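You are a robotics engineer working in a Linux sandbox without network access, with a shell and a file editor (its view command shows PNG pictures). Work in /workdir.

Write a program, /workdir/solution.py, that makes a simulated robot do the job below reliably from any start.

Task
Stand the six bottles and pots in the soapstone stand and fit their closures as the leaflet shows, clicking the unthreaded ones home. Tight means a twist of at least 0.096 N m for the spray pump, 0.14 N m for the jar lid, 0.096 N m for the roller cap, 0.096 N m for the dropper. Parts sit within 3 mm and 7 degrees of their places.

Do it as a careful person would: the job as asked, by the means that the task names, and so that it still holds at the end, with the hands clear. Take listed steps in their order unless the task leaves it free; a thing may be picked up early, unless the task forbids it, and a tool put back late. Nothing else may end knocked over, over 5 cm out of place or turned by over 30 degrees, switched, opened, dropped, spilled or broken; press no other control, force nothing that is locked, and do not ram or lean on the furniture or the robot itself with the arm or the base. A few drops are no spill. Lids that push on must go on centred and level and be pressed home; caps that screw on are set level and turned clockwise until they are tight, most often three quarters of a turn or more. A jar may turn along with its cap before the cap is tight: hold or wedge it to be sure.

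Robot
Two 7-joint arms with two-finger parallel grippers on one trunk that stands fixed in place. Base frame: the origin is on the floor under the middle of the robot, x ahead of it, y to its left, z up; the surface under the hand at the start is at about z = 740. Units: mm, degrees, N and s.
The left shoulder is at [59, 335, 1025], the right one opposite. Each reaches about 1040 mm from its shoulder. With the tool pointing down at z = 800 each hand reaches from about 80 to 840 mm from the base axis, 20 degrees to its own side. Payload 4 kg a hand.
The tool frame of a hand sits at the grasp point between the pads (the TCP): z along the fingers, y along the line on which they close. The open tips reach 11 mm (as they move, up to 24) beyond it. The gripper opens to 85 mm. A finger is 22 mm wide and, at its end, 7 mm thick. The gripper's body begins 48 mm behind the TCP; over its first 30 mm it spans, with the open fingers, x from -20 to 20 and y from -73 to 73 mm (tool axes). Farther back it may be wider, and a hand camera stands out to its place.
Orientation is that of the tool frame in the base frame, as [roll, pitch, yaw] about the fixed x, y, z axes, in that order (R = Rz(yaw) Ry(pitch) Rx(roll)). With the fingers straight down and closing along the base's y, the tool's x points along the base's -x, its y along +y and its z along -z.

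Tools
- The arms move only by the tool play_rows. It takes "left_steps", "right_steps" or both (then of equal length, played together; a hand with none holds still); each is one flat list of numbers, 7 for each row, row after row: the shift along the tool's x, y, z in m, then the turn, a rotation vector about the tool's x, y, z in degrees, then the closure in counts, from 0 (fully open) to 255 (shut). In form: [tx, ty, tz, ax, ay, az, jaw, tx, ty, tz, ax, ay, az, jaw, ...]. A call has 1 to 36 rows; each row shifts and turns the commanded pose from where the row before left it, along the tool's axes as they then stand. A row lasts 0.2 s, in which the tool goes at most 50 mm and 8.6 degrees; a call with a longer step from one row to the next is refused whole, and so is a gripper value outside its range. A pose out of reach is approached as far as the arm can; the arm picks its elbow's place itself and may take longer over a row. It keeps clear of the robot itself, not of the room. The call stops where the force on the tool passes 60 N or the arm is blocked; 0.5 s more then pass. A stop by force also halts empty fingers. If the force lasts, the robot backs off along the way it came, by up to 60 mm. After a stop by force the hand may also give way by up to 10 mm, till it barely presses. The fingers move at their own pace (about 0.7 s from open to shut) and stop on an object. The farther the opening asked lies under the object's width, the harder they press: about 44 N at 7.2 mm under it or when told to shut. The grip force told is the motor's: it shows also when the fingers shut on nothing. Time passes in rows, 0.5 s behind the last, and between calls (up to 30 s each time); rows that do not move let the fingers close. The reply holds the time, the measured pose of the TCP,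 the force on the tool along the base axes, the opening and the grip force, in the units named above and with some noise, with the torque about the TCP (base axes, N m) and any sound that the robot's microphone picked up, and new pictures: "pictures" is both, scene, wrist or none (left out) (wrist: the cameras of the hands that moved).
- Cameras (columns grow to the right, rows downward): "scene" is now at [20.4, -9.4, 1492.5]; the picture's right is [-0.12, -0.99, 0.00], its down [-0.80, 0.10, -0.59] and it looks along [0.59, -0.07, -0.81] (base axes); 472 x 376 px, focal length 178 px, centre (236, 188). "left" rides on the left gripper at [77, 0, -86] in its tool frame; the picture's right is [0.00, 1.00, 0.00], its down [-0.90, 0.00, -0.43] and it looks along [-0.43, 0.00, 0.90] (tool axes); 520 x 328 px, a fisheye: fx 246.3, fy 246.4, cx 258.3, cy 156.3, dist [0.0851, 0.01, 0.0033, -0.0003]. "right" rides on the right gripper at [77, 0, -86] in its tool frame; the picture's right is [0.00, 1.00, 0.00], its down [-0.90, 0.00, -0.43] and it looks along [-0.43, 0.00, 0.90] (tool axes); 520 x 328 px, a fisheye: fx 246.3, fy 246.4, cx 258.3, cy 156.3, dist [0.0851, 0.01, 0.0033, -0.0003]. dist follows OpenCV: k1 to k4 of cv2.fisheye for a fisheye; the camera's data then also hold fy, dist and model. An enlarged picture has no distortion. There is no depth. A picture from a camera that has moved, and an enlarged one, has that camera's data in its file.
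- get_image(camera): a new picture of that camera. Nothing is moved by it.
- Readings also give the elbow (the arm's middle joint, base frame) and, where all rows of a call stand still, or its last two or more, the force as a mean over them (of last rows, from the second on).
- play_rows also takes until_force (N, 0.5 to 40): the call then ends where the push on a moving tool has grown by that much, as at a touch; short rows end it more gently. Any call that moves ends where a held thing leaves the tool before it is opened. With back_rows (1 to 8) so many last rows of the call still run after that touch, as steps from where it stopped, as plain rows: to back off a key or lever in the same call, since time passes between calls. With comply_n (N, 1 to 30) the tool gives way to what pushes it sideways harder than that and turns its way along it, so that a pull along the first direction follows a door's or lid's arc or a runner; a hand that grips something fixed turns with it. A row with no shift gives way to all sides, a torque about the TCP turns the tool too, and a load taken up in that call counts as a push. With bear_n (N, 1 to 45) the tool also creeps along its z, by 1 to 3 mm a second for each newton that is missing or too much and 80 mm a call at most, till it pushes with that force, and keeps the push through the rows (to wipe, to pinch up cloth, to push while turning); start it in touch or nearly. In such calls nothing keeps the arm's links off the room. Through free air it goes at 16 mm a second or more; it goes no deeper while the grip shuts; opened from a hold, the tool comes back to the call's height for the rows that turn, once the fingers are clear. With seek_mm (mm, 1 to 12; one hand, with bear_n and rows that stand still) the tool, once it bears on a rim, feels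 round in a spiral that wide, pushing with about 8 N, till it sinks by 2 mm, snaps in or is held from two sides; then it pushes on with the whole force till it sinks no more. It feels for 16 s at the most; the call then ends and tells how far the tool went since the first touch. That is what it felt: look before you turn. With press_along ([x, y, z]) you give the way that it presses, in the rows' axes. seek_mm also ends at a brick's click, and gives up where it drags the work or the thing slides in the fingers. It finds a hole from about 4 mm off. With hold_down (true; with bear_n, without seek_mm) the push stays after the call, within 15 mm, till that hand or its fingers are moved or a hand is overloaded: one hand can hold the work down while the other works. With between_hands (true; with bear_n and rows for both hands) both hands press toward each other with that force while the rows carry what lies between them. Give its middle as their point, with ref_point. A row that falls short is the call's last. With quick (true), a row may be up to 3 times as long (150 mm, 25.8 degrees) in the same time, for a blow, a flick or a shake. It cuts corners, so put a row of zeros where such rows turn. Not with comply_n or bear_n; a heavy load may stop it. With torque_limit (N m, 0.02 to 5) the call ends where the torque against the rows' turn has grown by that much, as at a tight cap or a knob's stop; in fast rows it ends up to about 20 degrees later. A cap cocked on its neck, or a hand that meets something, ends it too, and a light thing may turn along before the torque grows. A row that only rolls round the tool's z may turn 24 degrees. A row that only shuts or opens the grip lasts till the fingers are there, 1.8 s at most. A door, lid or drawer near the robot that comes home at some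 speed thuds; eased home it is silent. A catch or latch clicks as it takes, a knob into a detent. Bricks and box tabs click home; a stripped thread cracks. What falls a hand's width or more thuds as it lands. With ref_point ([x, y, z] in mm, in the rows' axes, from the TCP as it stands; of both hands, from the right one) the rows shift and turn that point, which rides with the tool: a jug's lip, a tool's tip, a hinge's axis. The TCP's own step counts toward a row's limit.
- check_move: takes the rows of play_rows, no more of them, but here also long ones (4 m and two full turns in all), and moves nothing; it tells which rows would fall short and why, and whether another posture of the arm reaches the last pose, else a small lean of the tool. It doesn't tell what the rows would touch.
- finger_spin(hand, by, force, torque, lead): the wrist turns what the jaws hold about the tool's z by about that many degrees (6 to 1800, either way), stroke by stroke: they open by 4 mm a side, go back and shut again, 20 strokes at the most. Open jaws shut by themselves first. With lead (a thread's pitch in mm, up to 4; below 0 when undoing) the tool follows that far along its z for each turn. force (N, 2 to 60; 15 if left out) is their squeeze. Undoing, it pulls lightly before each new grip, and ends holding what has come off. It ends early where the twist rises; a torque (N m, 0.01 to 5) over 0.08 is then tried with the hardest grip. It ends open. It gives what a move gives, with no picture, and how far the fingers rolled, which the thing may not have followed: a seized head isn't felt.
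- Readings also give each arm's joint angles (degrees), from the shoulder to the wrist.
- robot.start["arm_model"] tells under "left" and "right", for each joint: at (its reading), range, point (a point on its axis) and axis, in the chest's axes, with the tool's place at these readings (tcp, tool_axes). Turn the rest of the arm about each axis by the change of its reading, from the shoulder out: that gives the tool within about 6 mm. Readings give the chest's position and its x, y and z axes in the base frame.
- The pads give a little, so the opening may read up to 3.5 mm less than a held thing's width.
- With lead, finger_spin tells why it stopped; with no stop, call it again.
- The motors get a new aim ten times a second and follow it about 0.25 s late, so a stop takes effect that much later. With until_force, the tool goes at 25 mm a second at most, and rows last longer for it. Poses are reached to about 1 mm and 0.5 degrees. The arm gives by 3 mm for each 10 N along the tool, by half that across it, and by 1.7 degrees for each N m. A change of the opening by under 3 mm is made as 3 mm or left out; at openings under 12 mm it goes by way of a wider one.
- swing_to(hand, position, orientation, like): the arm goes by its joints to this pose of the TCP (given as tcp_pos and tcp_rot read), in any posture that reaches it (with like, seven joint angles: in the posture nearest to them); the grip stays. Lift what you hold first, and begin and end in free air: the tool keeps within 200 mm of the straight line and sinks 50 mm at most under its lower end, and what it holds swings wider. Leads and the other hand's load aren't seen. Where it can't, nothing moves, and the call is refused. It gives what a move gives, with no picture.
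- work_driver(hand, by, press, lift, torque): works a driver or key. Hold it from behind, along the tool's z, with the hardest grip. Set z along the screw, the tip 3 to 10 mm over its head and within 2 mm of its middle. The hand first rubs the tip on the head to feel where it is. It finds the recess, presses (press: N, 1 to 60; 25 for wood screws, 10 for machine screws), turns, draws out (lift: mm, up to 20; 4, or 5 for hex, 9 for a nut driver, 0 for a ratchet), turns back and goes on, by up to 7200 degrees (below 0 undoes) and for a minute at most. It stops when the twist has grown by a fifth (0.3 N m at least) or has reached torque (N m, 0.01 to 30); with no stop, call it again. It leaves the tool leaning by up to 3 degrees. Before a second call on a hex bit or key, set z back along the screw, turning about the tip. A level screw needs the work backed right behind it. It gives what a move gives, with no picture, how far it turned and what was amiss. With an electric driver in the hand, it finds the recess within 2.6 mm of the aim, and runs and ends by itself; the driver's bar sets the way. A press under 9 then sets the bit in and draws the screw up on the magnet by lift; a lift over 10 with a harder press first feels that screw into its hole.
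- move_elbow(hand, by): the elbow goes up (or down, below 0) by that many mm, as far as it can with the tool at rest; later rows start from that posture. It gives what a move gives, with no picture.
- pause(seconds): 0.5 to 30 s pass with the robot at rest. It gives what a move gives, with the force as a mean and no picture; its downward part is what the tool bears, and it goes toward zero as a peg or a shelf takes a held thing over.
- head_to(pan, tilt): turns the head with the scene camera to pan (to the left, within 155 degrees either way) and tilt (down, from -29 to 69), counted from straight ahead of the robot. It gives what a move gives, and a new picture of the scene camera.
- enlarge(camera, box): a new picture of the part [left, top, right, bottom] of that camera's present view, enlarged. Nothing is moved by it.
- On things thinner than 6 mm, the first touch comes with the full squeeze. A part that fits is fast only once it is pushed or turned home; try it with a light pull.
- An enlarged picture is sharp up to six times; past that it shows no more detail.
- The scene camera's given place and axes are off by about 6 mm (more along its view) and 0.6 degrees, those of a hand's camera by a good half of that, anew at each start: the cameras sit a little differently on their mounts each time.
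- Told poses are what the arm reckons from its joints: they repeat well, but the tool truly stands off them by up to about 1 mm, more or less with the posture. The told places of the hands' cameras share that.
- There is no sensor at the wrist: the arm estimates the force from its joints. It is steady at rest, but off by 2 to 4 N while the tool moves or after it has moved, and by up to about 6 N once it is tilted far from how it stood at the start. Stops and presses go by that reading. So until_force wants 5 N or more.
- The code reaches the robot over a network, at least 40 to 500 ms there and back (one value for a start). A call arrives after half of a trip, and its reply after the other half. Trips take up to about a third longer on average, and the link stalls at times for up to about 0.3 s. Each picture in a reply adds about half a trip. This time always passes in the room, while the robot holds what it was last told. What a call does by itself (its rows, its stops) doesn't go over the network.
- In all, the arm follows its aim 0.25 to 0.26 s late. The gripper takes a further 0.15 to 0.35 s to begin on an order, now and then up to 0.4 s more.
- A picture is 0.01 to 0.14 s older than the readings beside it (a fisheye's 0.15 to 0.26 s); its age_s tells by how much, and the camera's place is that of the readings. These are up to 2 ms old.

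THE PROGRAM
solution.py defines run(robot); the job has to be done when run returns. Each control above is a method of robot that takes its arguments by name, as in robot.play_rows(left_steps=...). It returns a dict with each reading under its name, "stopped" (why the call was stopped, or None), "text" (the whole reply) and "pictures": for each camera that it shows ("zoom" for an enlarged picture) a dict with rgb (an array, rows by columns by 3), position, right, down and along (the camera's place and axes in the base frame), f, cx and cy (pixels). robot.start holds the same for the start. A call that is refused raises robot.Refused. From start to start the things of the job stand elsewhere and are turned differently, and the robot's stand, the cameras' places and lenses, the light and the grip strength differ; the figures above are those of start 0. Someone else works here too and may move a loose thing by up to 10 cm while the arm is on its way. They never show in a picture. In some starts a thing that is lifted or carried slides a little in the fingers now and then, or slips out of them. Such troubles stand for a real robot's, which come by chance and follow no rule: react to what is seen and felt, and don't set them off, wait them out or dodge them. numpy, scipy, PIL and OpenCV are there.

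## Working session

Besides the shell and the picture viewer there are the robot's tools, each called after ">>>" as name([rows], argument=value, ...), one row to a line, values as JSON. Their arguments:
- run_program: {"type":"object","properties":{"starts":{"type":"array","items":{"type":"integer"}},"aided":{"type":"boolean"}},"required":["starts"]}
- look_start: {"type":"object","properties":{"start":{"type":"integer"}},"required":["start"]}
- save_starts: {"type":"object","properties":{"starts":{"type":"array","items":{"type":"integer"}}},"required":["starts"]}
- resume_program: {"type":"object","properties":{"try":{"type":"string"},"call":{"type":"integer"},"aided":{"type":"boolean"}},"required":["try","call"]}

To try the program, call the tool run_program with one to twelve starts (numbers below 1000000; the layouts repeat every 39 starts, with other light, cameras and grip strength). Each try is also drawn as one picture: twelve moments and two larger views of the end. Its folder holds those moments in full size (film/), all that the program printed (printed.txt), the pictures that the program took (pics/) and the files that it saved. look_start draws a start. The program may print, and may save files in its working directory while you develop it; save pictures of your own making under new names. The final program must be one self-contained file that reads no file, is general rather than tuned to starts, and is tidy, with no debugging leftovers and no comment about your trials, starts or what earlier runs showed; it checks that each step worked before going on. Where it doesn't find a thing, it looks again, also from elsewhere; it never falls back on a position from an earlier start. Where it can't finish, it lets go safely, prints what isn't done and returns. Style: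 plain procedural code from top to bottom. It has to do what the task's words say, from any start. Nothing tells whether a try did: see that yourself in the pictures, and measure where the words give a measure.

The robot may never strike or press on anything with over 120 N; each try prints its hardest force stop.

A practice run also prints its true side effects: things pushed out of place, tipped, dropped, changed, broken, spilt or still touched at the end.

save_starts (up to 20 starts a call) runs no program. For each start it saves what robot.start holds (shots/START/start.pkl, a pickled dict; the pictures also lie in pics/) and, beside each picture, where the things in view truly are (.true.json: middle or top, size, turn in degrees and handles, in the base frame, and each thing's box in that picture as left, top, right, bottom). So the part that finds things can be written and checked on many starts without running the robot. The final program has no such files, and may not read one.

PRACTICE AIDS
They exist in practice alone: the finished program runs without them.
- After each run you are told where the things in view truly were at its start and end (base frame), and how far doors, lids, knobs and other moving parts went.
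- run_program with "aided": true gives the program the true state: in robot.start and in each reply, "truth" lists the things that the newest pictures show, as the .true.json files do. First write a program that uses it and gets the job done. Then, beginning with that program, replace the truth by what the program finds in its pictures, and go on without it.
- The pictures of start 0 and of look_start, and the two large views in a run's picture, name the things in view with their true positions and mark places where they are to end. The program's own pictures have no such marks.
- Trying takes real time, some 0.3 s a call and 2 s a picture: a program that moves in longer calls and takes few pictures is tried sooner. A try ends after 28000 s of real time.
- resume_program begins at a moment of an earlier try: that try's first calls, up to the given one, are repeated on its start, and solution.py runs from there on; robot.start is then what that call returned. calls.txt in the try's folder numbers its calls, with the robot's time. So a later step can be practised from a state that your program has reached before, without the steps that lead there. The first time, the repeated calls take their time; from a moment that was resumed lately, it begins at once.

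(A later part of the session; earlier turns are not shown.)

View /tmp/a.png

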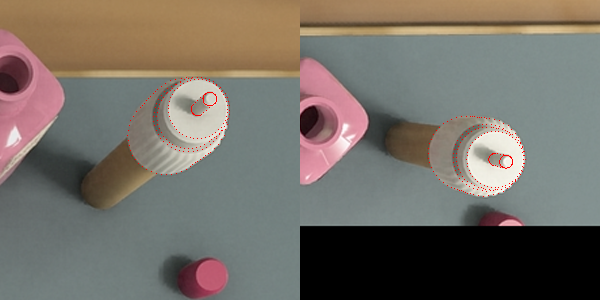

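```bash
cd /workdir && wc -l src/*.py && cat t113.py && cat lib.py && grep -n "^def " src/g_find.py src/g_look.py src/h_track.py src/k_job.py src/j_hands.py src/i_plan.py
```

```text
   171 src/a_kin.py
   245 src/b_shapes.py
   277 src/c_motion.py
    97 src/d_camera.py
    91 src/e_room.py
   161 src/f_edges.py
   349 src/g_find.py
   136 src/g_look.py
   245 src/h_track.py
   356 src/i_plan.py
   191 src/j_hands.py
   358 src/k_job.py
  2677 total
exec(open('lib.py').read());n='shaker cap';d='030_start57'
L=state(d,'begin almond oil bottle');print(POSES.get(n)[:3,2:].T)
A=[v for v in L['views'][:64] if v['hand']];V=[]
for h in HANDS: V+=[pix(v) for v in [v for v in A if v['hand']==h][7:31]]
for v in V: v['pose']=true_pose(v)
POSES.pop(n,None)
p=frame(np.eye(3),[490.1,-371.4,740.2]);W=views_of(p[:3,3],V,5)
s,q=refined(n,p,W);print(s,q[:3,3],search_at(n,p[:3,3],V)[0],np.round(colour_spots([n],V)[n][:10]).tolist())
for v in W:
    h=hues(v,project(v,placed(q,[[0,0,22],[10,0,22],[-10,0,22],[0,10,22],[0,-10,22]])));print(np.median(h,axis=0),likeness(n,h))
Image.fromarray(np.hstack([crop(v,n,q,300,r=50) for v in W])).save('/tmp/a.png')
import glob,pickle,time,sys,json
for _f in sorted(glob.glob('/workdir/src/[a-x]_*.py')): exec(compile(open(_f).read(),_f,'exec'))
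from dev import load,truth,tile,ortho
from PIL import Image
np.set_printoptions(precision=2,suppress=True,linewidth=170)
for _s in PARTS.values(): prepare_shape(_s)
def start_of(s):
    st=pickle.load(open(f'/workdir/shots/{s%39}/start.pkl','rb'));NOW.update(st);learn_arms(st);learn_cameras(st)
    ROOM.clear();ROOM.update(top=740.,fixtures={},boards={});POSES.clear();HELD.clear()
    return st
def load_run(d,images=True):
    d='/workdir/runs/'+d
    L=pickle.load(open(d+'/log.pkl','rb'))
    for k,g in (('ROOM',ROOM),('POSES',POSES),('CAMERAS',CAMERAS),('ARMS',ARMS),('NOW',NOW)): g.clear();g.update(L[k])
    F=sorted([f for f in glob.glob(d+'/pics/*.png') if '/000_' not in f],key=lambda f:int(f.split('/')[-1].split('_')[0]))
    if len(F)!=len(L['views']): print('COUNT',len(F),len(L['views']))
    for v,f in zip(L['views'],F):
        v['file']=f
        if images: v['rgb']=np.array(Image.open(v['file']).convert('RGB'))
    return L
def pix(v):
    if 'rgb' not in v: v['rgb']=np.array(Image.open(v['file']).convert('RGB'))
    return v
def draw(v,name,pose,col=(255,0,0),im=None,k=1,reach=1.2,show_found=False):
    im=cv2.resize(v['rgb'],None,fx=k,fy=k,interpolation=cv2.INTER_CUBIC) if im is None else im
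    m=match_edges(name,pose,v,reach)
    for p,n,o,s in zip(m['pixels'],m['normals'],m['offsets'],m['strength']):
        if show_found and s>6: cv2.circle(im,tuple(((p+o*n)*k-.5).round().astype(int).tolist()),0,(0,255,0),-1)
        cv2.circle(im,tuple((p*k-.5).round().astype(int).tolist()),0 if k<2 else 1,col,-1)
    return im
def survey_of(d):
    L=load_run(d);V=[v for v in L['views'] if v['tag']=='survey']
    for h in HANDS:
        W=[v for v in L['views'] if v['hand']==h and v['tag'] in('cal','survey')]
        for v in W: v['pose']=v['told']@CAMERAS[h]['fix']
        calibrate(h,W)
    for k,b in ROOM['boards'].items():
        b=fit('board',b,V,(20,12,6,3,1.5),(30,30,2,.2,.2,3));ROOM['boards'][k]=b;ROOM['fixtures'][k]=prism(b,*BOARD['half'],-10,0)
    return L,V
def crop(v,name,pose,size=150,col=(255,0,0),r=None,**kw):
    c=placed(pose,UP*PARTS[name]['height']/2);r=r or np.hypot(PARTS[name]['height']/2,PARTS[name]['radius']*1.3)*1.15+2
    p=project(v,c);h=r*v['f']/np.linalg.norm(c-v['pose'][:3,3]);k=size/(2*h)
    M=np.array([[k,0,-(p[0]-h)*k+.5*k-.5],[0,k,-(p[1]-h)*k+.5*k-.5]]);im=cv2.warpAffine(v['rgb'],M,(size,size),flags=cv2.INTER_CUBIC)
    im=(255*(im/255.)**.8).astype('u1')
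    if col is not None:
      m=match_edges(name,pose,v,1.2)
      for q in m['pixels']:
        x,y=((q-p+h)*k-.5).round().astype(int)
        if 0<=x<size and 0<=y<size: im[y,x]=col
    return im
def err(name,pose,T):
    if name not in T: return None
    t=T[name];c=placed(pose,UP*PARTS[name]['height']/2)
    return np.r_[c-t['centre'],angle_between(pose[:3,2],UP)-t['tilt']]

def note(*a): pass
def state(d,label,k=0):
    L=load_run(d,False);C=[c for c in pickle.load(open(f'/workdir/runs/{d}/checks.pkl','rb')) if c[1]==label or c[0]==label][k]
    for key,v in C[2].items():
        g=globals()[key];g.clear();g.extend(v) if isinstance(v,list) else g.update(v)
    for k in [k for k in LAST if LAST[k].shape==(3,)]: LAST[k]=frame(np.eye(3),LAST[k])
    for h in HANDS: ARMS[h].setdefault('zeros',np.zeros(7))
    return L
def plot(c,r=110,size=330):
    im=np.full((size,size,3),255,'u1');k=size/2/r
    P=lambda p:(np.array([c[1]-p[...,1],c[0]-p[...,0]]).T*k+size/2).round().astype(np.int32)
    for n,rows in [(n,[row]) for n,row in ROOM['fixtures'].items() if n in(0,1,'leaflet')]+[(n,part_prisms(n,p)) for n,p in POSES.items()]:
        for row in rows:
            ring=ring_points([(0,row[12],row[15])])[0][0]*[1,row[13]/row[12],0]
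            pts=np.r_[ring+UP*row[14],ring-UP*row[14]]@row[:9].reshape(3,3).T+row[9:12]
            cv2.polylines(im,[cv2.convexHull(P(pts))],True,(200,0,0) if n in GRIPS else (0,0,200) if n in SLEEVES else (0,150,0),1)
    return im
def found(s):
    D=pickle.load(open(f'/workdir/found/{s}.pkl','rb'))
    for k in('POSES','ROOM','ARMS','CAMERAS','NOW'): g=globals()[k];g.clear();g.update(D[k])
    for h in HANDS: ARMS[h].setdefault('zeros',np.zeros(7))
    DONE.clear();HELD.clear();SNAGS.clear();return D
def survey_views(s):
    import os
    d=[x for x in sorted(glob.glob(f'/workdir/runs/01[0567]_start{s}')) if os.path.exists(x+'/log.pkl')][-1].split('/')[-1]
    V=load_run(d)['views'];found(s);W=[]
    for h in HANDS:
        A=[v for v in V[:66] if v['hand']==h and v['tag'] in('cal','survey')][7:]
        for v in A: v['pose']=v['told']@CAMERAS[h]['fix']
        W+=A
    return W
class Lazy(dict):
    def __missing__(s,k):
        if k=='rgb': s['rgb']=np.array(Image.open(s['file']).convert('RGB'));return s['rgb']
        raise KeyError(k)
def lazy_run(d):
    L=load_run(d,False);L['views']=[Lazy(v) for v in L['views']];return L
def shows(v,p,b=30):
    q=project(v,np.asarray(p,float));return bool(((q>b)&(q<2*v['centre']-b)).all())
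src/g_find.py:3:def hues(view, pixels):
src/g_find.py:15:def likeness(name, hue):
src/g_find.py:29:def templates(name):
src/g_find.py:44:def attitudes(name):
src/g_find.py:58:def evidence(name, view, centre, radius):
src/g_find.py:80:def covered(view, name, pixels, grow=0.0):
src/g_find.py:92:def floors(place, radius):
src/g_find.py:104:def guesses(name, place, views, count):
src/g_find.py:144:def rested(name, pose):
src/g_find.py:159:def merit(name, pose, views):
src/g_find.py:179:def refined(name, pose, views, reaches=(4, 3, 2, 1.5, 1.2)):
src/g_find.py:189:def views_of(place, views, count):
src/g_find.py:203:def search_at(name, place, views, least=0.0, count=6):
src/g_find.py:214:def search_sleeve(name, place, views):
src/g_find.py:222:def table_grid(step, height):
src/g_find.py:228:def is_over(points, pose, half):
src/g_find.py:232:def search_standing(name, views):
src/g_find.py:258:def colour_votes(names, views, grid):
src/g_find.py:278:def colour_spots(names, views):
src/g_find.py:306:def find_towel(views):
src/g_find.py:322:def overlap(name, pose):
src/g_find.py:330:def search(names, views):
src/g_look.py:3:def corners(pose, half):
src/g_look.py:7:def stand_views(hand):
src/g_look.py:32:def sight_stand(hand, views):
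src/g_look.py:54:def calibrate(sightings):
src/g_look.py:73:def level(pose):
src/g_look.py:77:def survey(hand, yaw=0):
src/g_look.py:95:def seen_board(rough, views):
src/g_look.py:99:def measure_room(views):
src/g_look.py:112:def look_round(pan):
src/g_look.py:124:def begin(robot):
src/h_track.py:3:def close_views(hand, centre, radius, count, skip=(), distance=215, facing=UP):
src/h_track.py:40:def nearer_hand(place):
src/h_track.py:49:def bounds(name, pose):
src/h_track.py:55:def lettering(name, pose, views):
src/h_track.py:72:def turned_to_label(name, pose, views):
src/h_track.py:88:def plausible(name):
src/h_track.py:93:def forget(name):
src/h_track.py:99:def grounded(name, pose):
src/h_track.py:107:def inspect(name):
src/h_track.py:122:def review(views):
src/h_track.py:133:def confirm(name, doubts, tried):
src/h_track.py:149:def hunt(name, doubts=()):
src/h_track.py:173:def locate(name):
src/h_track.py:183:def check_stand():
src/h_track.py:202:def check_table(place):
src/h_track.py:216:def look_over(pan):
src/k_job.py:3:def home(name):
src/k_job.py:10:def base_of(name):
src/k_job.py:14:def entry(name):
src/k_job.py:22:def misfit(name):
src/k_job.py:28:def is_on_seat(name):
src/k_job.py:39:def plan_fitting(name):
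src/k_job.py:47:def plan_detour(name):
src/k_job.py:60:def make_room(name):
src/k_job.py:82:def fetch(name):
src/k_job.py:101:def look_at_seat(hand, name):
src/k_job.py:114:def aim(hand, height):
src/k_job.py:125:def height_left(hand):
src/k_job.py:130:def log_state(tag, hand):
src/k_job.py:135:def lower(hand, name):
src/k_job.py:160:def press(hand, name, depth, more=0.0):
src/k_job.py:188:def follow_stack(bottle, views):
src/k_job.py:197:def look_seated(name):
src/k_job.py:222:def set_in(name):
src/k_job.py:235:def plan_upright(name, height, opening, widest):
src/k_job.py:258:def push_home(name):
src/k_job.py:278:def screw(name):
src/k_job.py:308:def install(name):
src/k_job.py:326:def is_due(name):
src/k_job.py:332:def attempt(step, *arguments):
src/k_job.py:346:def run(robot):
src/j_hands.py:3:def squeeze(hand, size, firm=False):
src/j_hands.py:10:def centred(held, level, roll):
src/j_hands.py:20:def reach_round(hand, name, pose):
src/j_hands.py:26:def pick(name, plan):
src/j_hands.py:57:def is_empty(hand):
src/j_hands.py:64:def check_hold(hand, also=np.zeros((0, 3))):
src/j_hands.py:97:def let_go(hand):
src/j_hands.py:107:def lift(hand):
src/j_hands.py:112:def carry(hand, goal, rise, near):
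src/j_hands.py:119:def put_down(hand, goal):
src/j_hands.py:129:def take(name, plan, rise):
src/j_hands.py:142:def park(name, plan):
src/j_hands.py:148:def nudge(name, plan):
src/j_hands.py:163:def drag(name, plan):
src/j_hands.py:170:def recover():
src/i_plan.py:3:def roll_of(name, pose):
src/i_plan.py:8:def grip_table(name, roll, pinching=False):
src/i_plan.py:48:def spun(pose, count):
src/i_plan.py:54:def backed(pose, distance):
src/i_plan.py:58:def lean_of(poses):
src/i_plan.py:62:def room_costs(poses, sizes, skip, most_lean, play_room, slack=0.0):
src/i_plan.py:85:def reach_costs(hand, poses, cost, rise=0.0):
src/i_plan.py:100:def way_in(hand, pose, near, stops):
src/i_plan.py:113:def checked(name, plan, pick_near, put_near, rise):
src/i_plan.py:124:def lift_height(name, pose):
src/i_plan.py:130:def plan_move(name, goals, most_lean, rise, hands=HANDS, extra=0.0):
src/i_plan.py:167:def free_places(name, count):
src/i_plan.py:185:def resting_poses(name, place, tilt):
src/i_plan.py:194:def raising_costs(poses):
src/i_plan.py:203:def parkings(name, lying):
src/i_plan.py:217:def grips_at(name, pose, skip, most_lean, play_room, pinching=False):
src/i_plan.py:226:def grip_ease(name, pose, skip=(), most_lean=50, play_room=13):
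src/i_plan.py:232:def touches(name, tips, way):
src/i_plan.py:246:def push_costs(name, poses, push):
src/i_plan.py:261:def shoved(name, start, push):
src/i_plan.py:282:def prospect(name, pose):
src/i_plan.py:292:def nudges(name):
src/i_plan.py:314:def drags(name):
src/i_plan.py:335:def shifts(name):
src/i_plan.py:340:def plan_shift(name):
```

```bash
cd /workdir && cat src/g_find.py && sed -n 73,136p src/g_look.py && cat src/h_track.py
```

```text
def hues(view, pixels):
    """For each of some pixels: its tint against the stand's, its brightness against the picture's, and its contrast."""
    if "hues" not in view:
        smooth = cv2.GaussianBlur(view["rgb"].astype(np.float32), (0, 0), 1.0)
        bright = np.log(smooth.max(axis=2) + 6)
        scale = view["f"] / max(view["pose"][2, 3] - ROOM["top"], 100)
        contrast = cv2.GaussianBlur(np.hypot(*np.gradient(bright)) * scale, (0, 0), 1.5 * scale)
        layers = [tint(smooth) - CAMERAS[view["hand"]]["white"], bright - np.percentile(bright[::8, ::8], 60), contrast]
        view["hues"] = cv2.resize((1000 * np.dstack(layers)).astype(np.int16), None, fx=0.5, fy=0.5, interpolation=cv2.INTER_AREA)
    return sample(view["hues"], pixels / 2) / np.float32(1000)


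def likeness(name, hue):
    """From 0 to 1: how well hues agree with a thing's colour."""
    start, end = np.float32(COLOURS[name][:4]).reshape(2, 2)
    off, run = hue[..., :2] - start, end - start
    off = off - np.clip(off @ run / (run @ run), 0, 1)[..., None] * run
    alike = np.exp(-0.5 * (off * off).sum(axis=-1) / COLOURS[name][4] ** 2)
    dark = np.clip((-0.3 - hue[..., 2]) / 0.35, 0, 1)
    if name in DARK:
        return alike * dark
    if name in MIRRORING:
        return alike * np.clip((hue[..., 3] - 0.03) / 0.06, 0, 1) * (1 - 0.7 * dark)
    return alike * (1 - dark) if COLOURS[name][4] < 0.055 else alike


def templates(name):
    """A thing's outline, thinned to few points, for each direction from which it may be seen."""
    shape = PARTS[name]
    if "templates" not in shape:
        table = []
        for pitch in np.arange(3.75, 180, 7.5):
            for spin in np.arange(5, 90, 10) if shape["square"] else [0]:
                edges = outline(name, shape["middle"] + 330 * turn(UP * spin) @ turn([0, pitch, 0]) @ UP)
                total = np.cumsum(edges["weights"])
                picks = np.searchsorted(total, (np.arange(44) + 0.5) / 44 * total[-1])
                table.append(np.c_[edges["points"], edges["outward"], edges["outer"]][picks])
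        shape["templates"] = np.array(table).reshape(24, -1, 44, 7)
    return shape["templates"]


def attitudes(name):
    """The ways in which a thing may lie or stand, and which of them need nothing to lean on."""
    shape = PARTS[name]
    leaning = (68, 79, 100, 111, 122) if shape["height"] > 6 * shape["radius"] else range(15, 170, 15)
    tilts = shape["rests"] + [tilt for tilt in leaning if np.abs(np.subtract(shape["rests"], tilt)).min() > 8]
    rotations = []
    for tilt in (0,) if name in SLEEVES else tilts:
        count = max(1, round(np.sin(np.radians(tilt)) * np.clip(0.7 * shape["height"], 24, 60)))
        spins = (0,) if not shape["square"] else (0, 15, 30, 45, 60, 75) if count == 1 else (0, 22, 45, 68)
        rotations += [(heading, tilt, spin) for heading in np.arange(count) * 360 / count for spin in spins]
    steady = [tilt in shape["rests"] and (spin == 0 or tilt % 180 == 0) for _, tilt, spin in rotations]
    return Rotation.from_euler("ZYZ", rotations, degrees=True).as_matrix(), np.array(steady)


def evidence(name, view, centre, radius):
    """Round a place, for sixteen outward directions: how much each spot looks like the thing's edge."""
    scale = view["f"] / np.linalg.norm(centre - view["pose"][:3, 3])
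    cell, half = 1.3 * scale, int(radius / 1.3) + 2
    corner = project(view, centre) - cell * half
    pixels = corner + cell * np.stack(np.meshgrid(*[np.arange(2 * half)] * 2), axis=-1)
    picture = sample(cv2.GaussianBlur(colours(view), (0, 0), 0.35 * cell), pixels) / np.float32(16)
    slack = 2 if PARTS[name]["extent"] < 24 else 3
    alike = cv2.GaussianBlur(likeness(name, hues(view, pixels)).astype(np.float32), (0, 0), 0.65 * slack)
    down, right = np.gradient(picture, axis=(0, 1))
    whole = (down ** 2 + right ** 2).sum(axis=2) + 1e-6
    slopes = np.gradient(alike)
    maps = np.zeros((2, 16, 2 * half, 2 * half), np.float32)
    for k, angle in enumerate(np.arange(8) * np.pi / 8):
        part = ((np.cos(angle) * right + np.sin(angle) * down) ** 2).sum(axis=2)
        edge = ((part / whole) ** 3 * part / (part + 50)).astype(np.float32)
        edge = cv2.GaussianBlur(cv2.dilate(edge, np.ones((slack, slack)), anchor=(slack - 2, slack - 2)), (0, 0), 0.4 * slack)
        fall = -1.5 * slack * (np.cos(angle) * slopes[1] + np.sin(angle) * slopes[0])
        maps[0, k], maps[0, k + 8], maps[1, k], maps[1, k + 8] = edge, edge, edge + fall, edge - fall
    return np.where(inside(view, pixels) & ~covered(view, name, pixels), maps, np.float32(0.5)), corner, cell


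def covered(view, name, pixels, grow=0.0):
    """Which pixels of a view show the fingers or things other than the named one."""
    mask = np.zeros(view["rgb"].shape[:2], np.uint8)
    rows = screens(view, name)
    for row in rows[inside(view, project(view, rows[:, 9:12]), -200)]:
        half, corner = row[12] + grow, row[15]
        ring = ring_points([(0, half, corner)])[0][0, ::3] * [1, (row[13] + grow) / half, 0]
        points = np.r_[ring + UP * (row[14] + grow), ring - UP * (row[14] + grow)] @ row[:9].reshape(3, 3).T + row[9:12]
        cv2.fillConvexPoly(mask, cv2.convexHull(np.clip(project(view, points), -3000, 3000).astype(np.int32)), 1)
    return sample(mask, pixels) > 0


def floors(place, radius):
    """The heights of what a thing near a place may rest on."""
    levels = []
    for pose, half in [(pose, BOARD["half"]) for pose in ROOM["boards"].values()] + [(POSES["stand"], STAND["half"])]:
        beyond = (np.abs(placed(inverse(pose), [*place[:2], 0])[:2]) - half).max()
        if beyond <= -radius:
            return [pose[2, 3]]
        if beyond < radius:
            levels += [pose[2, 3], (pose[2, 3] + ROOM["top"]) / 2]
    return levels + [ROOM["top"]]


def guesses(name, place, views, count):
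    """The poses near a place at which a thing's outline agrees best with some views."""
    shape, table = PARTS[name], templates(name)
    rotations, steady = attitudes(name)
    skin = shape["points"][:, ::4].reshape(-1, 3) - shape["middle"]
    centres = np.c_[np.tile(place[:2], (len(rotations), 1)), -(rotations[:, 2] @ skin.T).min(axis=1)]
    spread = np.arange(-6, 7) * np.clip(shape["extent"] / 11, 1.5, 3)
    levels = np.unique(floors(place, shape["extent"]))
    centres[:, 2] += levels[0]
    shifts = np.stack(np.meshgrid(spread, spread, levels - levels[0]), axis=-1).reshape(-1, 3)
    scores = np.zeros((len(rotations), len(shifts)), np.float32)
    middle = centres.mean(axis=0)
    for view in views:
        maps, corner, cell = evidence(name, view, middle, 1.25 * shape["extent"] + 0.5 * np.ptp(centres[:, 2]) + 28)
        eye = np.einsum("nij,ni->nj", rotations, unit(view["pose"][:3, 3] - centres))
        heading = np.degrees(np.arctan2(eye[:, 1], eye[:, 0])) % 360
        rest = heading % 90 if shape["square"] else 0 * heading
        edges = table[np.minimum(np.degrees(np.arccos(eye[:, 2])) // 7.5, 23).astype(int), (rest // 10).astype(int) % 9]
        turned = (rotations @ turn((heading - rest)[:, None] * UP)).transpose(0, 2, 1)
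        points = (edges[..., :3] - shape["middle"]) @ turned + centres[:, None]
        pixels = project(view, points)
        outward = project(view, points + edges[..., 3:6] @ turned) - pixels
        bins = np.round(np.arctan2(outward[..., 1], outward[..., 0]) * 8 / np.pi) % 16 + 16 * edges[..., 6]
        size = maps.shape[-1]
        cells = np.clip(np.round((pixels - corner) / cell), 0, size - 1)
        moves = np.round((project(view, middle + shifts) - project(view, middle)) / cell) @ [1, size]
        index = ((bins * size + cells[..., 1]) * size + cells[..., 0]).astype(np.int32)
        for column in index.T:
            scores += maps.take(column[:, None] + moves.astype(np.int32), mode="clip")
    best, poses = scores.max(axis=1) / 44 / len(views) + 0.1 * steady, []
    while len(poses) < count and np.isfinite(best.max()):
        k = best.argmax()
        poses.append((best[k], frame(rotations[k], centres[k] + shifts[scores[k].argmax()] - rotations[k] @ shape["middle"])))
        alike = rotations[:, :, 2] @ rotations[k, :, 2] > np.cos(np.radians(min(32, 900 / shape["height"])))
        if shape["square"]:
            alike &= np.abs(rotations[k, :, 0] @ rotations[:, :, :2]).max(axis=1) > 0.9
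        best[alike] = -np.inf
    return poses


def rested(name, pose):
    """The nearest pose in which a thing lies flat on the table, a board or the stand; None if far from any."""
    shape = PARTS[name]
    heading = np.degrees(np.arctan2(pose[1, 2], pose[0, 2]))
    tilt = min(shape["rests"], key=lambda rest: abs(rest - angle_between(pose[:3, 2], UP)), default=90)
    rotation = turn(unit(np.cross(UP, pose[:3, 2] + [1e-9, 0, 0])) * (tilt - angle_between(pose[:3, 2], UP))) @ pose[:3, :3]
    if shape["square"] and tilt % 180:
        choices = [turn(UP * heading) @ turn([0, tilt, 0]) @ turn(UP * spin) for spin in range(0, 360, 90)]
        rotation = max(choices, key=lambda choice: choice[:, 0] @ pose[:3, 0])
    centre = placed(pose, shape["middle"])
    flat = frame(rotation, centre - rotation @ shape["middle"])
    drop = placed(flat, shape["skin"])[:, 2].min() - floors(centre, 0)[0]
    return shifted(flat, -UP * drop) if abs(drop) < 6 and np.linalg.norm(turn_between(pose, flat)) < 28 else None


def merit(name, pose, views):
    """How much speaks for a pose: edges found and colours that agree, less those that are missing.

    The sides of a standing mirror look like the ground, so it is judged by its top."""
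    total = length = 0.0
    for view in views:
        match = match_edges(name, pose, view, 1.2)
        near = np.exp(-(match["offsets"] / np.hypot(1.0, 0.7 * match["scale"])) ** 2)
        found = near * np.clip((match["strength"] - 3) / 8, 0, 1) - 0.4
        if name in MIRRORING and pose[2, 2] > 0.9:
            weights = match["weights"] * np.where(match["points"][:, 2] > PARTS[name]["height"] - 0.5, 2.5, 0.2)
            total, length = total + weights @ found, length + weights.sum()
            continue
        within, without = (likeness(name, hues(view, match["pixels"] + match["normals"] * match["scale"] * step))
                           for step in (-1.5, 2.0))
        total += match["weights"] @ (found + 0.4 * match["outer"] * (within - without - 0.3))
        length += match["weights"] @ match["outer"]
    return total / (length + 40)


def refined(name, pose, views, reaches=(4, 3, 2, 1.5, 1.2)):
    """The merit and pose that a rough pose leads to; lying flat is favoured over leaning."""
    pose = fit(name, pose, views, reaches, (8, 8, 4) + ((0.2,) * 3 if name in SLEEVES else (12,) * 3))
    score, flat = merit(name, pose, views), rested(name, pose)
    if flat is not None:
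        flat = fit(name, flat, views, (2.5, 1.5, 1.2), (8, 8, 0.5, 0.3, 0.3, 12))
        score, pose = max((score, pose), (merit(name, flat, views) + 0.06, flat), key=lambda pair: pair[0])
    return score, pose


def views_of(place, views, count):
    """Some of the views that show a place, from directions as unlike as can be."""
    place = np.array([*place[:2], ROOM["top"] + 25])
    views = [view for view in views if inside(view, project(view, place), 4)]
    rays = [unit(view["pose"][:3, 3] - place) for view in views]
    worth = [ray[2] ** 2 * (1 if inside(view, project(view, ball(place, 35))).all() else 0.4)
             for ray, view in zip(rays, views)]
    chosen = []
    while len(chosen) < min(count, len(views)):
        chosen.append(max(range(len(views)), key=lambda k: worth[k] * min(
            [40] + [angle_between(rays[k], rays[other]) for other in chosen])))
    return [views[k] for k in dict.fromkeys(chosen)]


def search_at(name, place, views, least=0.0, count=6):
    """The merit and the best pose of a thing near a place."""
    views = views_of(place, views, 5)
    best = (-1.0, None)
    for score, pose in guesses(name, place, views[:4], count) if views else ():
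        if score > least:
            best = max(best, refined(name, pose, views), key=lambda pair: pair[0])
            least = max(least, 0.8 * score)
    return best


def search_sleeve(name, place, views):
    """The merit and the best pose of a thing that stands in its sleeve at about a place."""
    views = views_of(place, views, 5)
    pose = frame(np.eye(3), [*place[:2], floors(place, 0)[0] + SLEEVE_FLOOR])
    pose = fit(name, pose, views, (6, 4, 3, 2, 1.2), (4, 4, 1.5, 1, 1, 1))
    return merit(name, pose, views), pose


def table_grid(step, height):
    """Points over the whole table at some height."""
    sides = [np.arange(low, high, step) for low, high in zip(ROOM["low"], ROOM["high"])]
    return np.stack(np.meshgrid(*sides, [ROOM["top"] + height], indexing="ij"), axis=-1)[:, :, 0]


def is_over(points, pose, half):
    return (np.abs(placed(inverse(pose), points)[..., :2]) < half).all(axis=-1)


def search_standing(name, views):
    """The merit and the best pose of a mirroring cap that stands, found by the round edge of its top."""
    step, (height, radius, _) = 1.5, PARTS[name]["rings"][-1]
    grid = table_grid(step, height)
    grid[..., 2] += BOARD["high"] * sum(is_over(grid, pose, BOARD["half"]) for pose in ROOM["boards"].values())
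    x, y = np.meshgrid(*[np.arange(-10, 11) * step] * 2, indexing="ij")
    ring = np.exp(-(np.hypot(x, y) - radius) ** 2 - 2j * np.arctan2(y, x))
    total, count = np.zeros(grid.shape[:2], complex), np.full(grid.shape[:2], 0.7)
    for view in views:
        shown = inside(view, project(view, grid))
        for box in ndimage.find_objects(shown.astype(int)) if shown.sum() > 2000 else ():
            pixels = project(view, grid[box])
            along_x, along_y = np.gradient(sample(colours(view), pixels) / 16, axis=(0, 1))
            slope, clear = along_x + 1j * along_y, shown[box] & ~covered(view, name, pixels, 2.5)
            total[box] += clear * (slope ** 2).sum(axis=2) / ((np.abs(slope) ** 2).sum(axis=2) + 12)
            count[box] += clear
    scores = ndimage.convolve(total / count, ring).real
    best = (-1.0, None)
    for _ in range(4):
        top = grid[np.unravel_index(scores.argmax(), scores.shape)]
        scores[np.linalg.norm(grid - top, axis=2) < 2 * radius] = -np.inf
        best = max(best, refined(name, frame(np.eye(3), top - UP * height), views_of(top, views, 5), (2, 1.2)),
                   key=lambda pair: pair[0])
    return best


def colour_votes(names, views, grid):
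    """For each thing, the share of the views that show its colour at each point of a grid.

    A pale or grey thing on the stand is told from it by its contrast."""
    points = grid.reshape(-1, 3)
    cells, shades = [], []
    for view in views:
        pixels = project(view, points)
        shown = np.nonzero(inside(view, pixels))[0]
        shown = shown[~blocked(points[shown], view["pose"][:3, 3] - points[shown], ROOM["fixtures"]["leaflet"][None])]
        cells.append(shown[~covered(view, None, pixels[shown], 2.5)])
< truncated lines 269-348 >
... shifted(pose, -SLEEVE_FLOOR * UP))
    return [(name, pose) for score, pose, name, _ in found if name not in POSES and score > 0 and overlap(name, pose) < 6]
def level(pose):
    return frame(turn(UP * np.degrees(np.arctan2(pose[1, 0], pose[0, 0]))), pose[:3, 3])


def survey(hand, yaw=0):
    """Overlapping views from above of the hand's half of the table."""
    engage(hand)
    middle = np.mean([pose[:3, 3] for pose in ROOM["boards"].values()], axis=0)
    side = 1 if hand == "left" else -1
    views = []
    for column, y in enumerate(middle[1] + side * np.array([40, 235, 430])):
        for x in (middle[0] + np.array([-290, -150, -10, 110]))[::-1 if column % 2 else 1]:
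            target = np.array([x, min(y, ROOM["high"][1] - 150), ROOM["top"]])
            try:
                travel(hand, viewpoint(hand, target, 350, yaw, np.interp(x, [330, 450], [8, 25])))
            except Setback:
                continue
            settle()
            views += [snap(hand, [left, 20, left + 170, 190]) for left in (93, 253)]
    return views


def seen_board(rough, views):
    return fit("board", rough, views, (30, 20, 12, 6, 3, 1.5), (30, 30, 0.1, 0.03, 0.03, 3))


def measure_room(views):
    """Correct by the hands' views where the boards, the walls and the leaflet are."""
    drift = np.zeros(3)
    for key, rough in ROOM["boards"].items():
        note_board(key, seen_board(rough, views))
        drift[:2] += (ROOM["boards"][key] - rough)[:2, 3] / 2
    for name in ("back wall", "left wall", "window sill"):
        ROOM["fixtures"][name][9:12] += drift
    ROOM.update(low=ROOM["low"] + drift[:2], high=ROOM["high"] + drift[:2])
    foot = fit("leaflet", shifted(ROOM["leaflet"], drift), views, (30, 20, 12, 6, 3, 1.5), (30, 30, 0.1, 0.05, 0.05, 2))
    note_leaflet(foot, 1.2 if support("leaflet", foot, views)[0] > 0.15 else 12)


def look_round(pan):
    """The head camera's views of the table, with the head turned on by some angle."""
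    ahead, tilt = NOW["head pan, tilt"]
    whole = make_view(call("head_to", pan=ahead + pan, tilt=tilt)["pictures"]["scene"])
    views = [whole]
    for y in (300, -100, -500):
        pixels = project(whole, ball(np.array([600, y, ROOM["top"]]), 330)[[0, 1, 3, 4]])
        box = np.clip([pixels.min(axis=0), pixels.max(axis=0)], 0, whole["rgb"].shape[1::-1])
        views.append(make_view(call("enlarge", camera="scene", box=box.astype(int).ravel().tolist())["pictures"]["zoom"]))
    return views


def begin(robot):
    LINK["robot"] = robot
    NOW.update(robot.start)
    learn_arms(robot.start)
    learn_cameras(robot.start)
    for shape in PARTS.values():
        prepare_shape(shape)
    ROOM.update(top=TABLE, boards={}, berths={}, fixtures={"trunk": block([-200, -200, 0], [90, 200, 1600]),
                                                           "table": block([150, -2000, 0], [2000, 2000, TABLE + 150]),
                                                           "shelf": block([-500, -2000, SHELF], [2000, 2000, 2500])})
    JAWS.update(left=85, right=85)
    for hand in HANDS:
        note_berth(hand)


def close_views(hand, centre, radius, count, skip=(), distance=215, facing=UP):
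    """Enlarged views of a place from several directions, all more or less toward a given one."""
    engage(hand)
    mount = CAMERAS[hand]["mount"][:3, 3]
    rays = [turn(UP * side) @ turn([0, slant, 0]) @ UP for side in range(0, 360, 30) for slant in (18, 32, 44)]
    hidden = np.array([blocked(ball(centre, radius / 2)[:5], np.tile(distance * ray, (5, 1)), obstacles(skip=skip)).mean()
                       for ray in rays])
    grips = [hand_down(yaw, lean) for yaw in range(0, 360, 30) for lean in (0, 20, 40)]
    poses = np.array([frame(grip, centre + distance * ray - grip @ mount) for ray in rays for grip in grips])
    rays, hidden = np.repeat(rays, len(grips), axis=0), np.repeat(hidden, len(grips))
    pixels = lens_pixels(hand, (ball(centre, radius) - poses[:, None, :3, 3]) @ poses[:, :3, :3])
    usable = np.nonzero(((pixels > [45, 6]) & (pixels < [475, 196])).all(axis=(1, 2)) & (rays @ facing > 0.35))[0]
    prisms = obstacles(hand)
    usable = usable[nearest(poses[usable], carried(hand), prisms).min(axis=1) > 22]
    poses, rays, hidden = poses[usable], rays[usable], hidden[usable]
    joints, cost = best_postures(hand, poses, angles(hand), prisms)
    cost += 5 * hidden + np.abs(rays[:, 2] - 0.82) * 3
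    views, apart = [], np.full(len(poses), 55.0)
    for _ in range(count + 3):
        price = cost + np.abs(joints - angles(hand)).max(axis=1) / 45 - apart / 9
        if len(views) == count or not np.isfinite(price).any():
            break
        k = price.argmin()
        cost[k] = np.inf
        try:
            travel(hand, poses[k], joints[k])
        except Setback:
            cost[np.abs(joints - joints[k]).max(axis=1) < 25] += 3
            continue
        settle()
        views.append(photograph(hand, ball(centre, radius)))
        apart = np.minimum(apart, np.degrees(np.arccos(np.clip(rays @ rays[k], -1, 1))))
    if len(views) < 2:
        raise Setback(f"the {hand} hand can't look at {centre.round()}")
    return views


def nearer_hand(place):
    """The hand to use at a place: the one that is out already, if it reaches well."""
    def span(hand):
        return np.linalg.norm(place[:2] - ARMS[hand]["point"][1, :2])

    busy = [hand for hand in HANDS if np.linalg.norm(tool(hand)[:3, 3] - REST[hand]) > 20 and span(hand) < 700]
    return min(busy or HANDS, key=span)


def bounds(name, pose):
    """Middle and radius of a ball round a thing."""
    shape = PARTS[name]
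    return placed(pose, UP * shape["height"] / 2), np.hypot(shape["height"] / 2, 1.1 * shape["radius"])


def lettering(name, pose, views):
    """How much a bottle's side -y looks lettered; not a number if the views hardly show it."""
    half, top = PARTS[name]["radius"], PARTS[name]["rings"][2, 0]
    patch = np.stack(np.broadcast_arrays(np.linspace(-0.5, 0.5, 30) * half, -half, np.linspace(0.56, 0.86, 20)[:, None] * top), axis=-1)
    points = placed(pose, patch).reshape(-1, 3)
    total = weight = 0.0
    for view in views:
        eye, pixels = view["pose"][:3, 3], project(view, points)
        shown = inside(view, pixels) & ~blocked(points, eye - points, screens(view, name))
        facing = max(0, -pose[:3, 1] @ unit(eye - points.mean(axis=0)) - 0.15) * (shown.mean() > 0.8)
        grey = np.log(sample(colours(view), pixels)[:, 0].reshape(20, 30) / np.float32(16) + 10)
        strokes = np.abs(grey - cv2.blur(grey, (7, 1))) > 0.05
        total += facing * (strokes.mean() + 0.5 * likeness("label", hues(view, pixels)).mean())
        weight += facing
    return total / weight if weight > 0.08 else np.nan


def turned_to_label(name, pose, views):
    """The pose of a standing bottle, turned so that its label is on the side -y; unseen sides are looked at if need be."""
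    sides = [pose @ frame(turn(UP * spin), [0, 0, 0]) for spin in range(0, 360, 90)]
    centre, radius = bounds(name, pose)
    scores = [lettering(name, side, views) for side in sides]
    for k, facing in enumerate(-side[:3, 1] for side in sides):
        if np.isnan(scores[k]) and np.nan_to_num(scores).max() < 0.42:
            try:
                views = views + close_views(nearer_hand(centre), centre, radius + 12, 2, [name, "stand"], facing=facing)
            except Setback:
                continue
            scores = [lettering(name, side, views) for side in sides]
    note("label", name, np.array(scores))
    return sides[np.nan_to_num(scores, nan=0.38).argmax()]


def plausible(name):
    """The merit from which a part counts as seen."""
    return 0.1 if name in MIRRORING else 0.18


def forget(name):
    """Note that a part is not where it was thought to be."""
    LAST[name] = POSES.pop(name)
    FAST[:] = [part for part in FAST if part != name]


def grounded(name, pose):
    """A part's pose put right in height, if it is all but on the ground."""
    ground = np.array([ROOM["fixtures"][key] for key in ("table", *ROOM["boards"])] + part_prisms("stand", POSES["stand"]))
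    gap = prism_distance(placed(pose, PARTS[name]["skin"]), ground).min()
    lying = -4 < gap < (0 if name in SLEEVED and pose[2, 2] > 0.9 else 3)
    return shifted(pose, UP * (np.clip(gap, -0.7, 0.7) - gap)) if lying else pose


def inspect(name):
    """Look closely at a loose part where it is thought to be and note its best pose there; returns the merit."""
    centre, radius = bounds(name, POSES[name])
    views = close_views(nearer_hand(centre), centre, radius + 12, 4, [name])
    found = [refined(name, POSES[name], views), search_at(name, placed(POSES[name], PARTS[name]["middle"]), views, count=8)]
    if SLEEVED.get(name) in POSES and np.linalg.norm(POSES[SLEEVED[name]][:2, 3] - centre[:2]) < 12:
        found.append(search_sleeve(name, centre, views))
    score, pose = max(found, key=lambda pair: pair[0])
    note("inspect", name, score, pose, [f[0] for f in found])
    POSES[name] = grounded(name, pose)
    if name in LABELLED and score > plausible(name) and pose[2, 2] > 0.9:
        POSES[name] = turned_to_label(name, POSES[name], views)
    return score


def review(views):
    """Forget the loose parts that some views don't show where they were, and look in them for all that is missing."""
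    for name in [name for name in GRIPS if name in POSES and name not in DONE]:
        shown = views_of(POSES[name][:3, 3], views, 5)
        if sum(match_edges(name, POSES[name], view, 1)["seen"] for view in shown) > 2.5 and \
                refined(name, POSES[name], shown)[0] < 0.4 * plausible(name):
            note("review drops", name)
            forget(name)
    return search([name for name in PARTS if name not in POSES], views)


def confirm(name, doubts, tried):
    """Look closely at the places where a part may be, adding them to those tried; True once it is seen."""
    poses = [POSES.pop(name)] if name in POSES else []
    for pose in poses + [pose for part, pose in doubts if part == name][:3]:
        if all(np.linalg.norm(bounds(name, pose)[0] - bounds(name, earlier)[0]) > 10 for _, earlier in tried):
            POSES[name] = pose
            try:
                score = inspect(name)
            except Setback:
                score = 0.0
            if score > 1.4 * plausible(name):
                return True
            tried.append((score, POSES.pop(name)))
    return False


def hunt(name, doubts=()):
    """Look for a part: round where it was last known, then all over the table, and again from other sides."""
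    tried = []
    if confirm(name, doubts, tried):
        return
    for yaw in [None] * (name in LAST) + [35, -35, 0]:
        if yaw is None:
            place = np.array([*bounds(name, LAST[name])[0][:2], ROOM["top"] + 20])
            views = close_views(nearer_hand(place), place, 118, 5, distance=345)
        else:
            views = [view for hand in HANDS for view in survey(hand, yaw)]
        doubts = review(views)
        sighted = POSES.get(name)
        note("hunt", name, yaw, POSES.get(name), [pose for part, pose in doubts if part == name])
        if confirm(name, doubts, tried):
            return
        score, pose = max(tried, key=lambda pair: pair[0], default=(0, None))
        agreed = sighted is not None and pose is not None and np.linalg.norm(bounds(name, sighted)[0] - bounds(name, pose)[0]) < 5
        if yaw is not None and score > (0.3 if agreed else 1) * plausible(name):
            POSES[name] = pose
            return
    raise Setback(f"the {name} is nowhere to be seen")


def locate(name):
    """Make sure of a loose part's pose."""
    if name in LAST:
        POSES.setdefault(name, LAST[name])
    if name in POSES and inspect(name) < plausible(name):
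        forget(name)
    if name not in POSES:
        hunt(name)


def check_stand():
    """See that the stand is where it was; if it isn't, look for it nearby and note that all in it has moved along."""
    def sought(pose, shown):
        pose = fit("stand", pose, shown, (14, 9, 5, 2.5, 1.2), (15, 15, 0.2, 0.02, 0.02, 8))
        return support("stand", pose, shown)[0], pose

    was = POSES["stand"]
    views = close_views(nearer_hand(was[:3, 3]), was[:3, 3], 135, 3, ["stand", *DONE], 400)
    score, pose = sought(was, views)
    if score < 0.5:
        steps = range(-100, 101, 20)
        seeds = [was @ frame(turn(UP * spin), [x, y, 0]) for x, y, spin in itertools.product(steps, steps, (0, -12, 12))]
        likely = sorted((sought(seed, views[:1]) for seed in seeds), key=lambda pair: -pair[0])[:12]
        score, pose = max((sought(seed, views) for _, seed in likely), key=lambda pair: pair[0])
    note("stand", score, pose, was)
    if score > 0.5 and np.linalg.norm(corners(pose, STAND["half"]) - corners(was, STAND["half"]), axis=1).max() > 3:
        POSES.update({name: pose @ inverse(was) @ POSES[name] for name in ["stand", *DONE]})


def check_table(place):
    """Look over the half of the table round a place: its board may have slid, with all that is on it."""
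    key, was = min(ROOM["boards"].items(), key=lambda entry: abs(entry[1][1, 3] - place[1]))
    views = survey("left" if was[1, 3] > ROOM["boards"][1 - key][1, 3] else "right")
    pose = seen_board(was, views)
    note("board", support("board", pose, views), support("board", was, views), pose[:3, 3] - was[:3, 3], turn_between(was, pose))
    moved = np.linalg.norm(corners(pose, BOARD["half"]) - corners(was, BOARD["half"]), axis=1).max()
    if moved > 2.5 and support("board", pose, views)[0] > support("board", was, views)[0]:
        POSES.update({name: pose @ inverse(was) @ POSES[name] for name in POSES
                      if name in PARTS and is_over(placed(POSES[name], PARTS[name]["middle"]), was, BOARD["half"])})
        note_board(key, pose)
    review(views)


def look_over(pan):
    """Find the table, calibrate both hands' cameras and find all things."""
    for hand in HANDS[::-1]:
        rest(hand)
    views = look_round(pan)
    find_room(views)
    POSES.clear()
    POSES["stand"] = spot_stand(views)[1]
    views, sightings = [], []
    for hand in HANDS:
        engage(hand)
        close, wide = stand_views(hand), survey(hand)
        sightings += sight_stand(hand, close + wide)
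        views += wide
    calibrate(sightings)
    for view in views:
        view["pose"] = true_pose(view)
    measure_room(views)
    find_towel(views)
    del ROOM["fixtures"]["unseen things"]
    doubts = search(list(PARTS), views)
    note("missing", [name for name in PARTS if name not in POSES])
    for name in [*SLEEVES, *GRIPS]:
        if name not in POSES:
            confirm(name, doubts, [])
    if any(name not in POSES for name in PARTS):
        doubts = review([view for hand in HANDS[::-1] for view in survey(hand, -35)])
        for name in [*SLEEVES, *GRIPS]:
            if name not in POSES:
                confirm(name, doubts, [])
```

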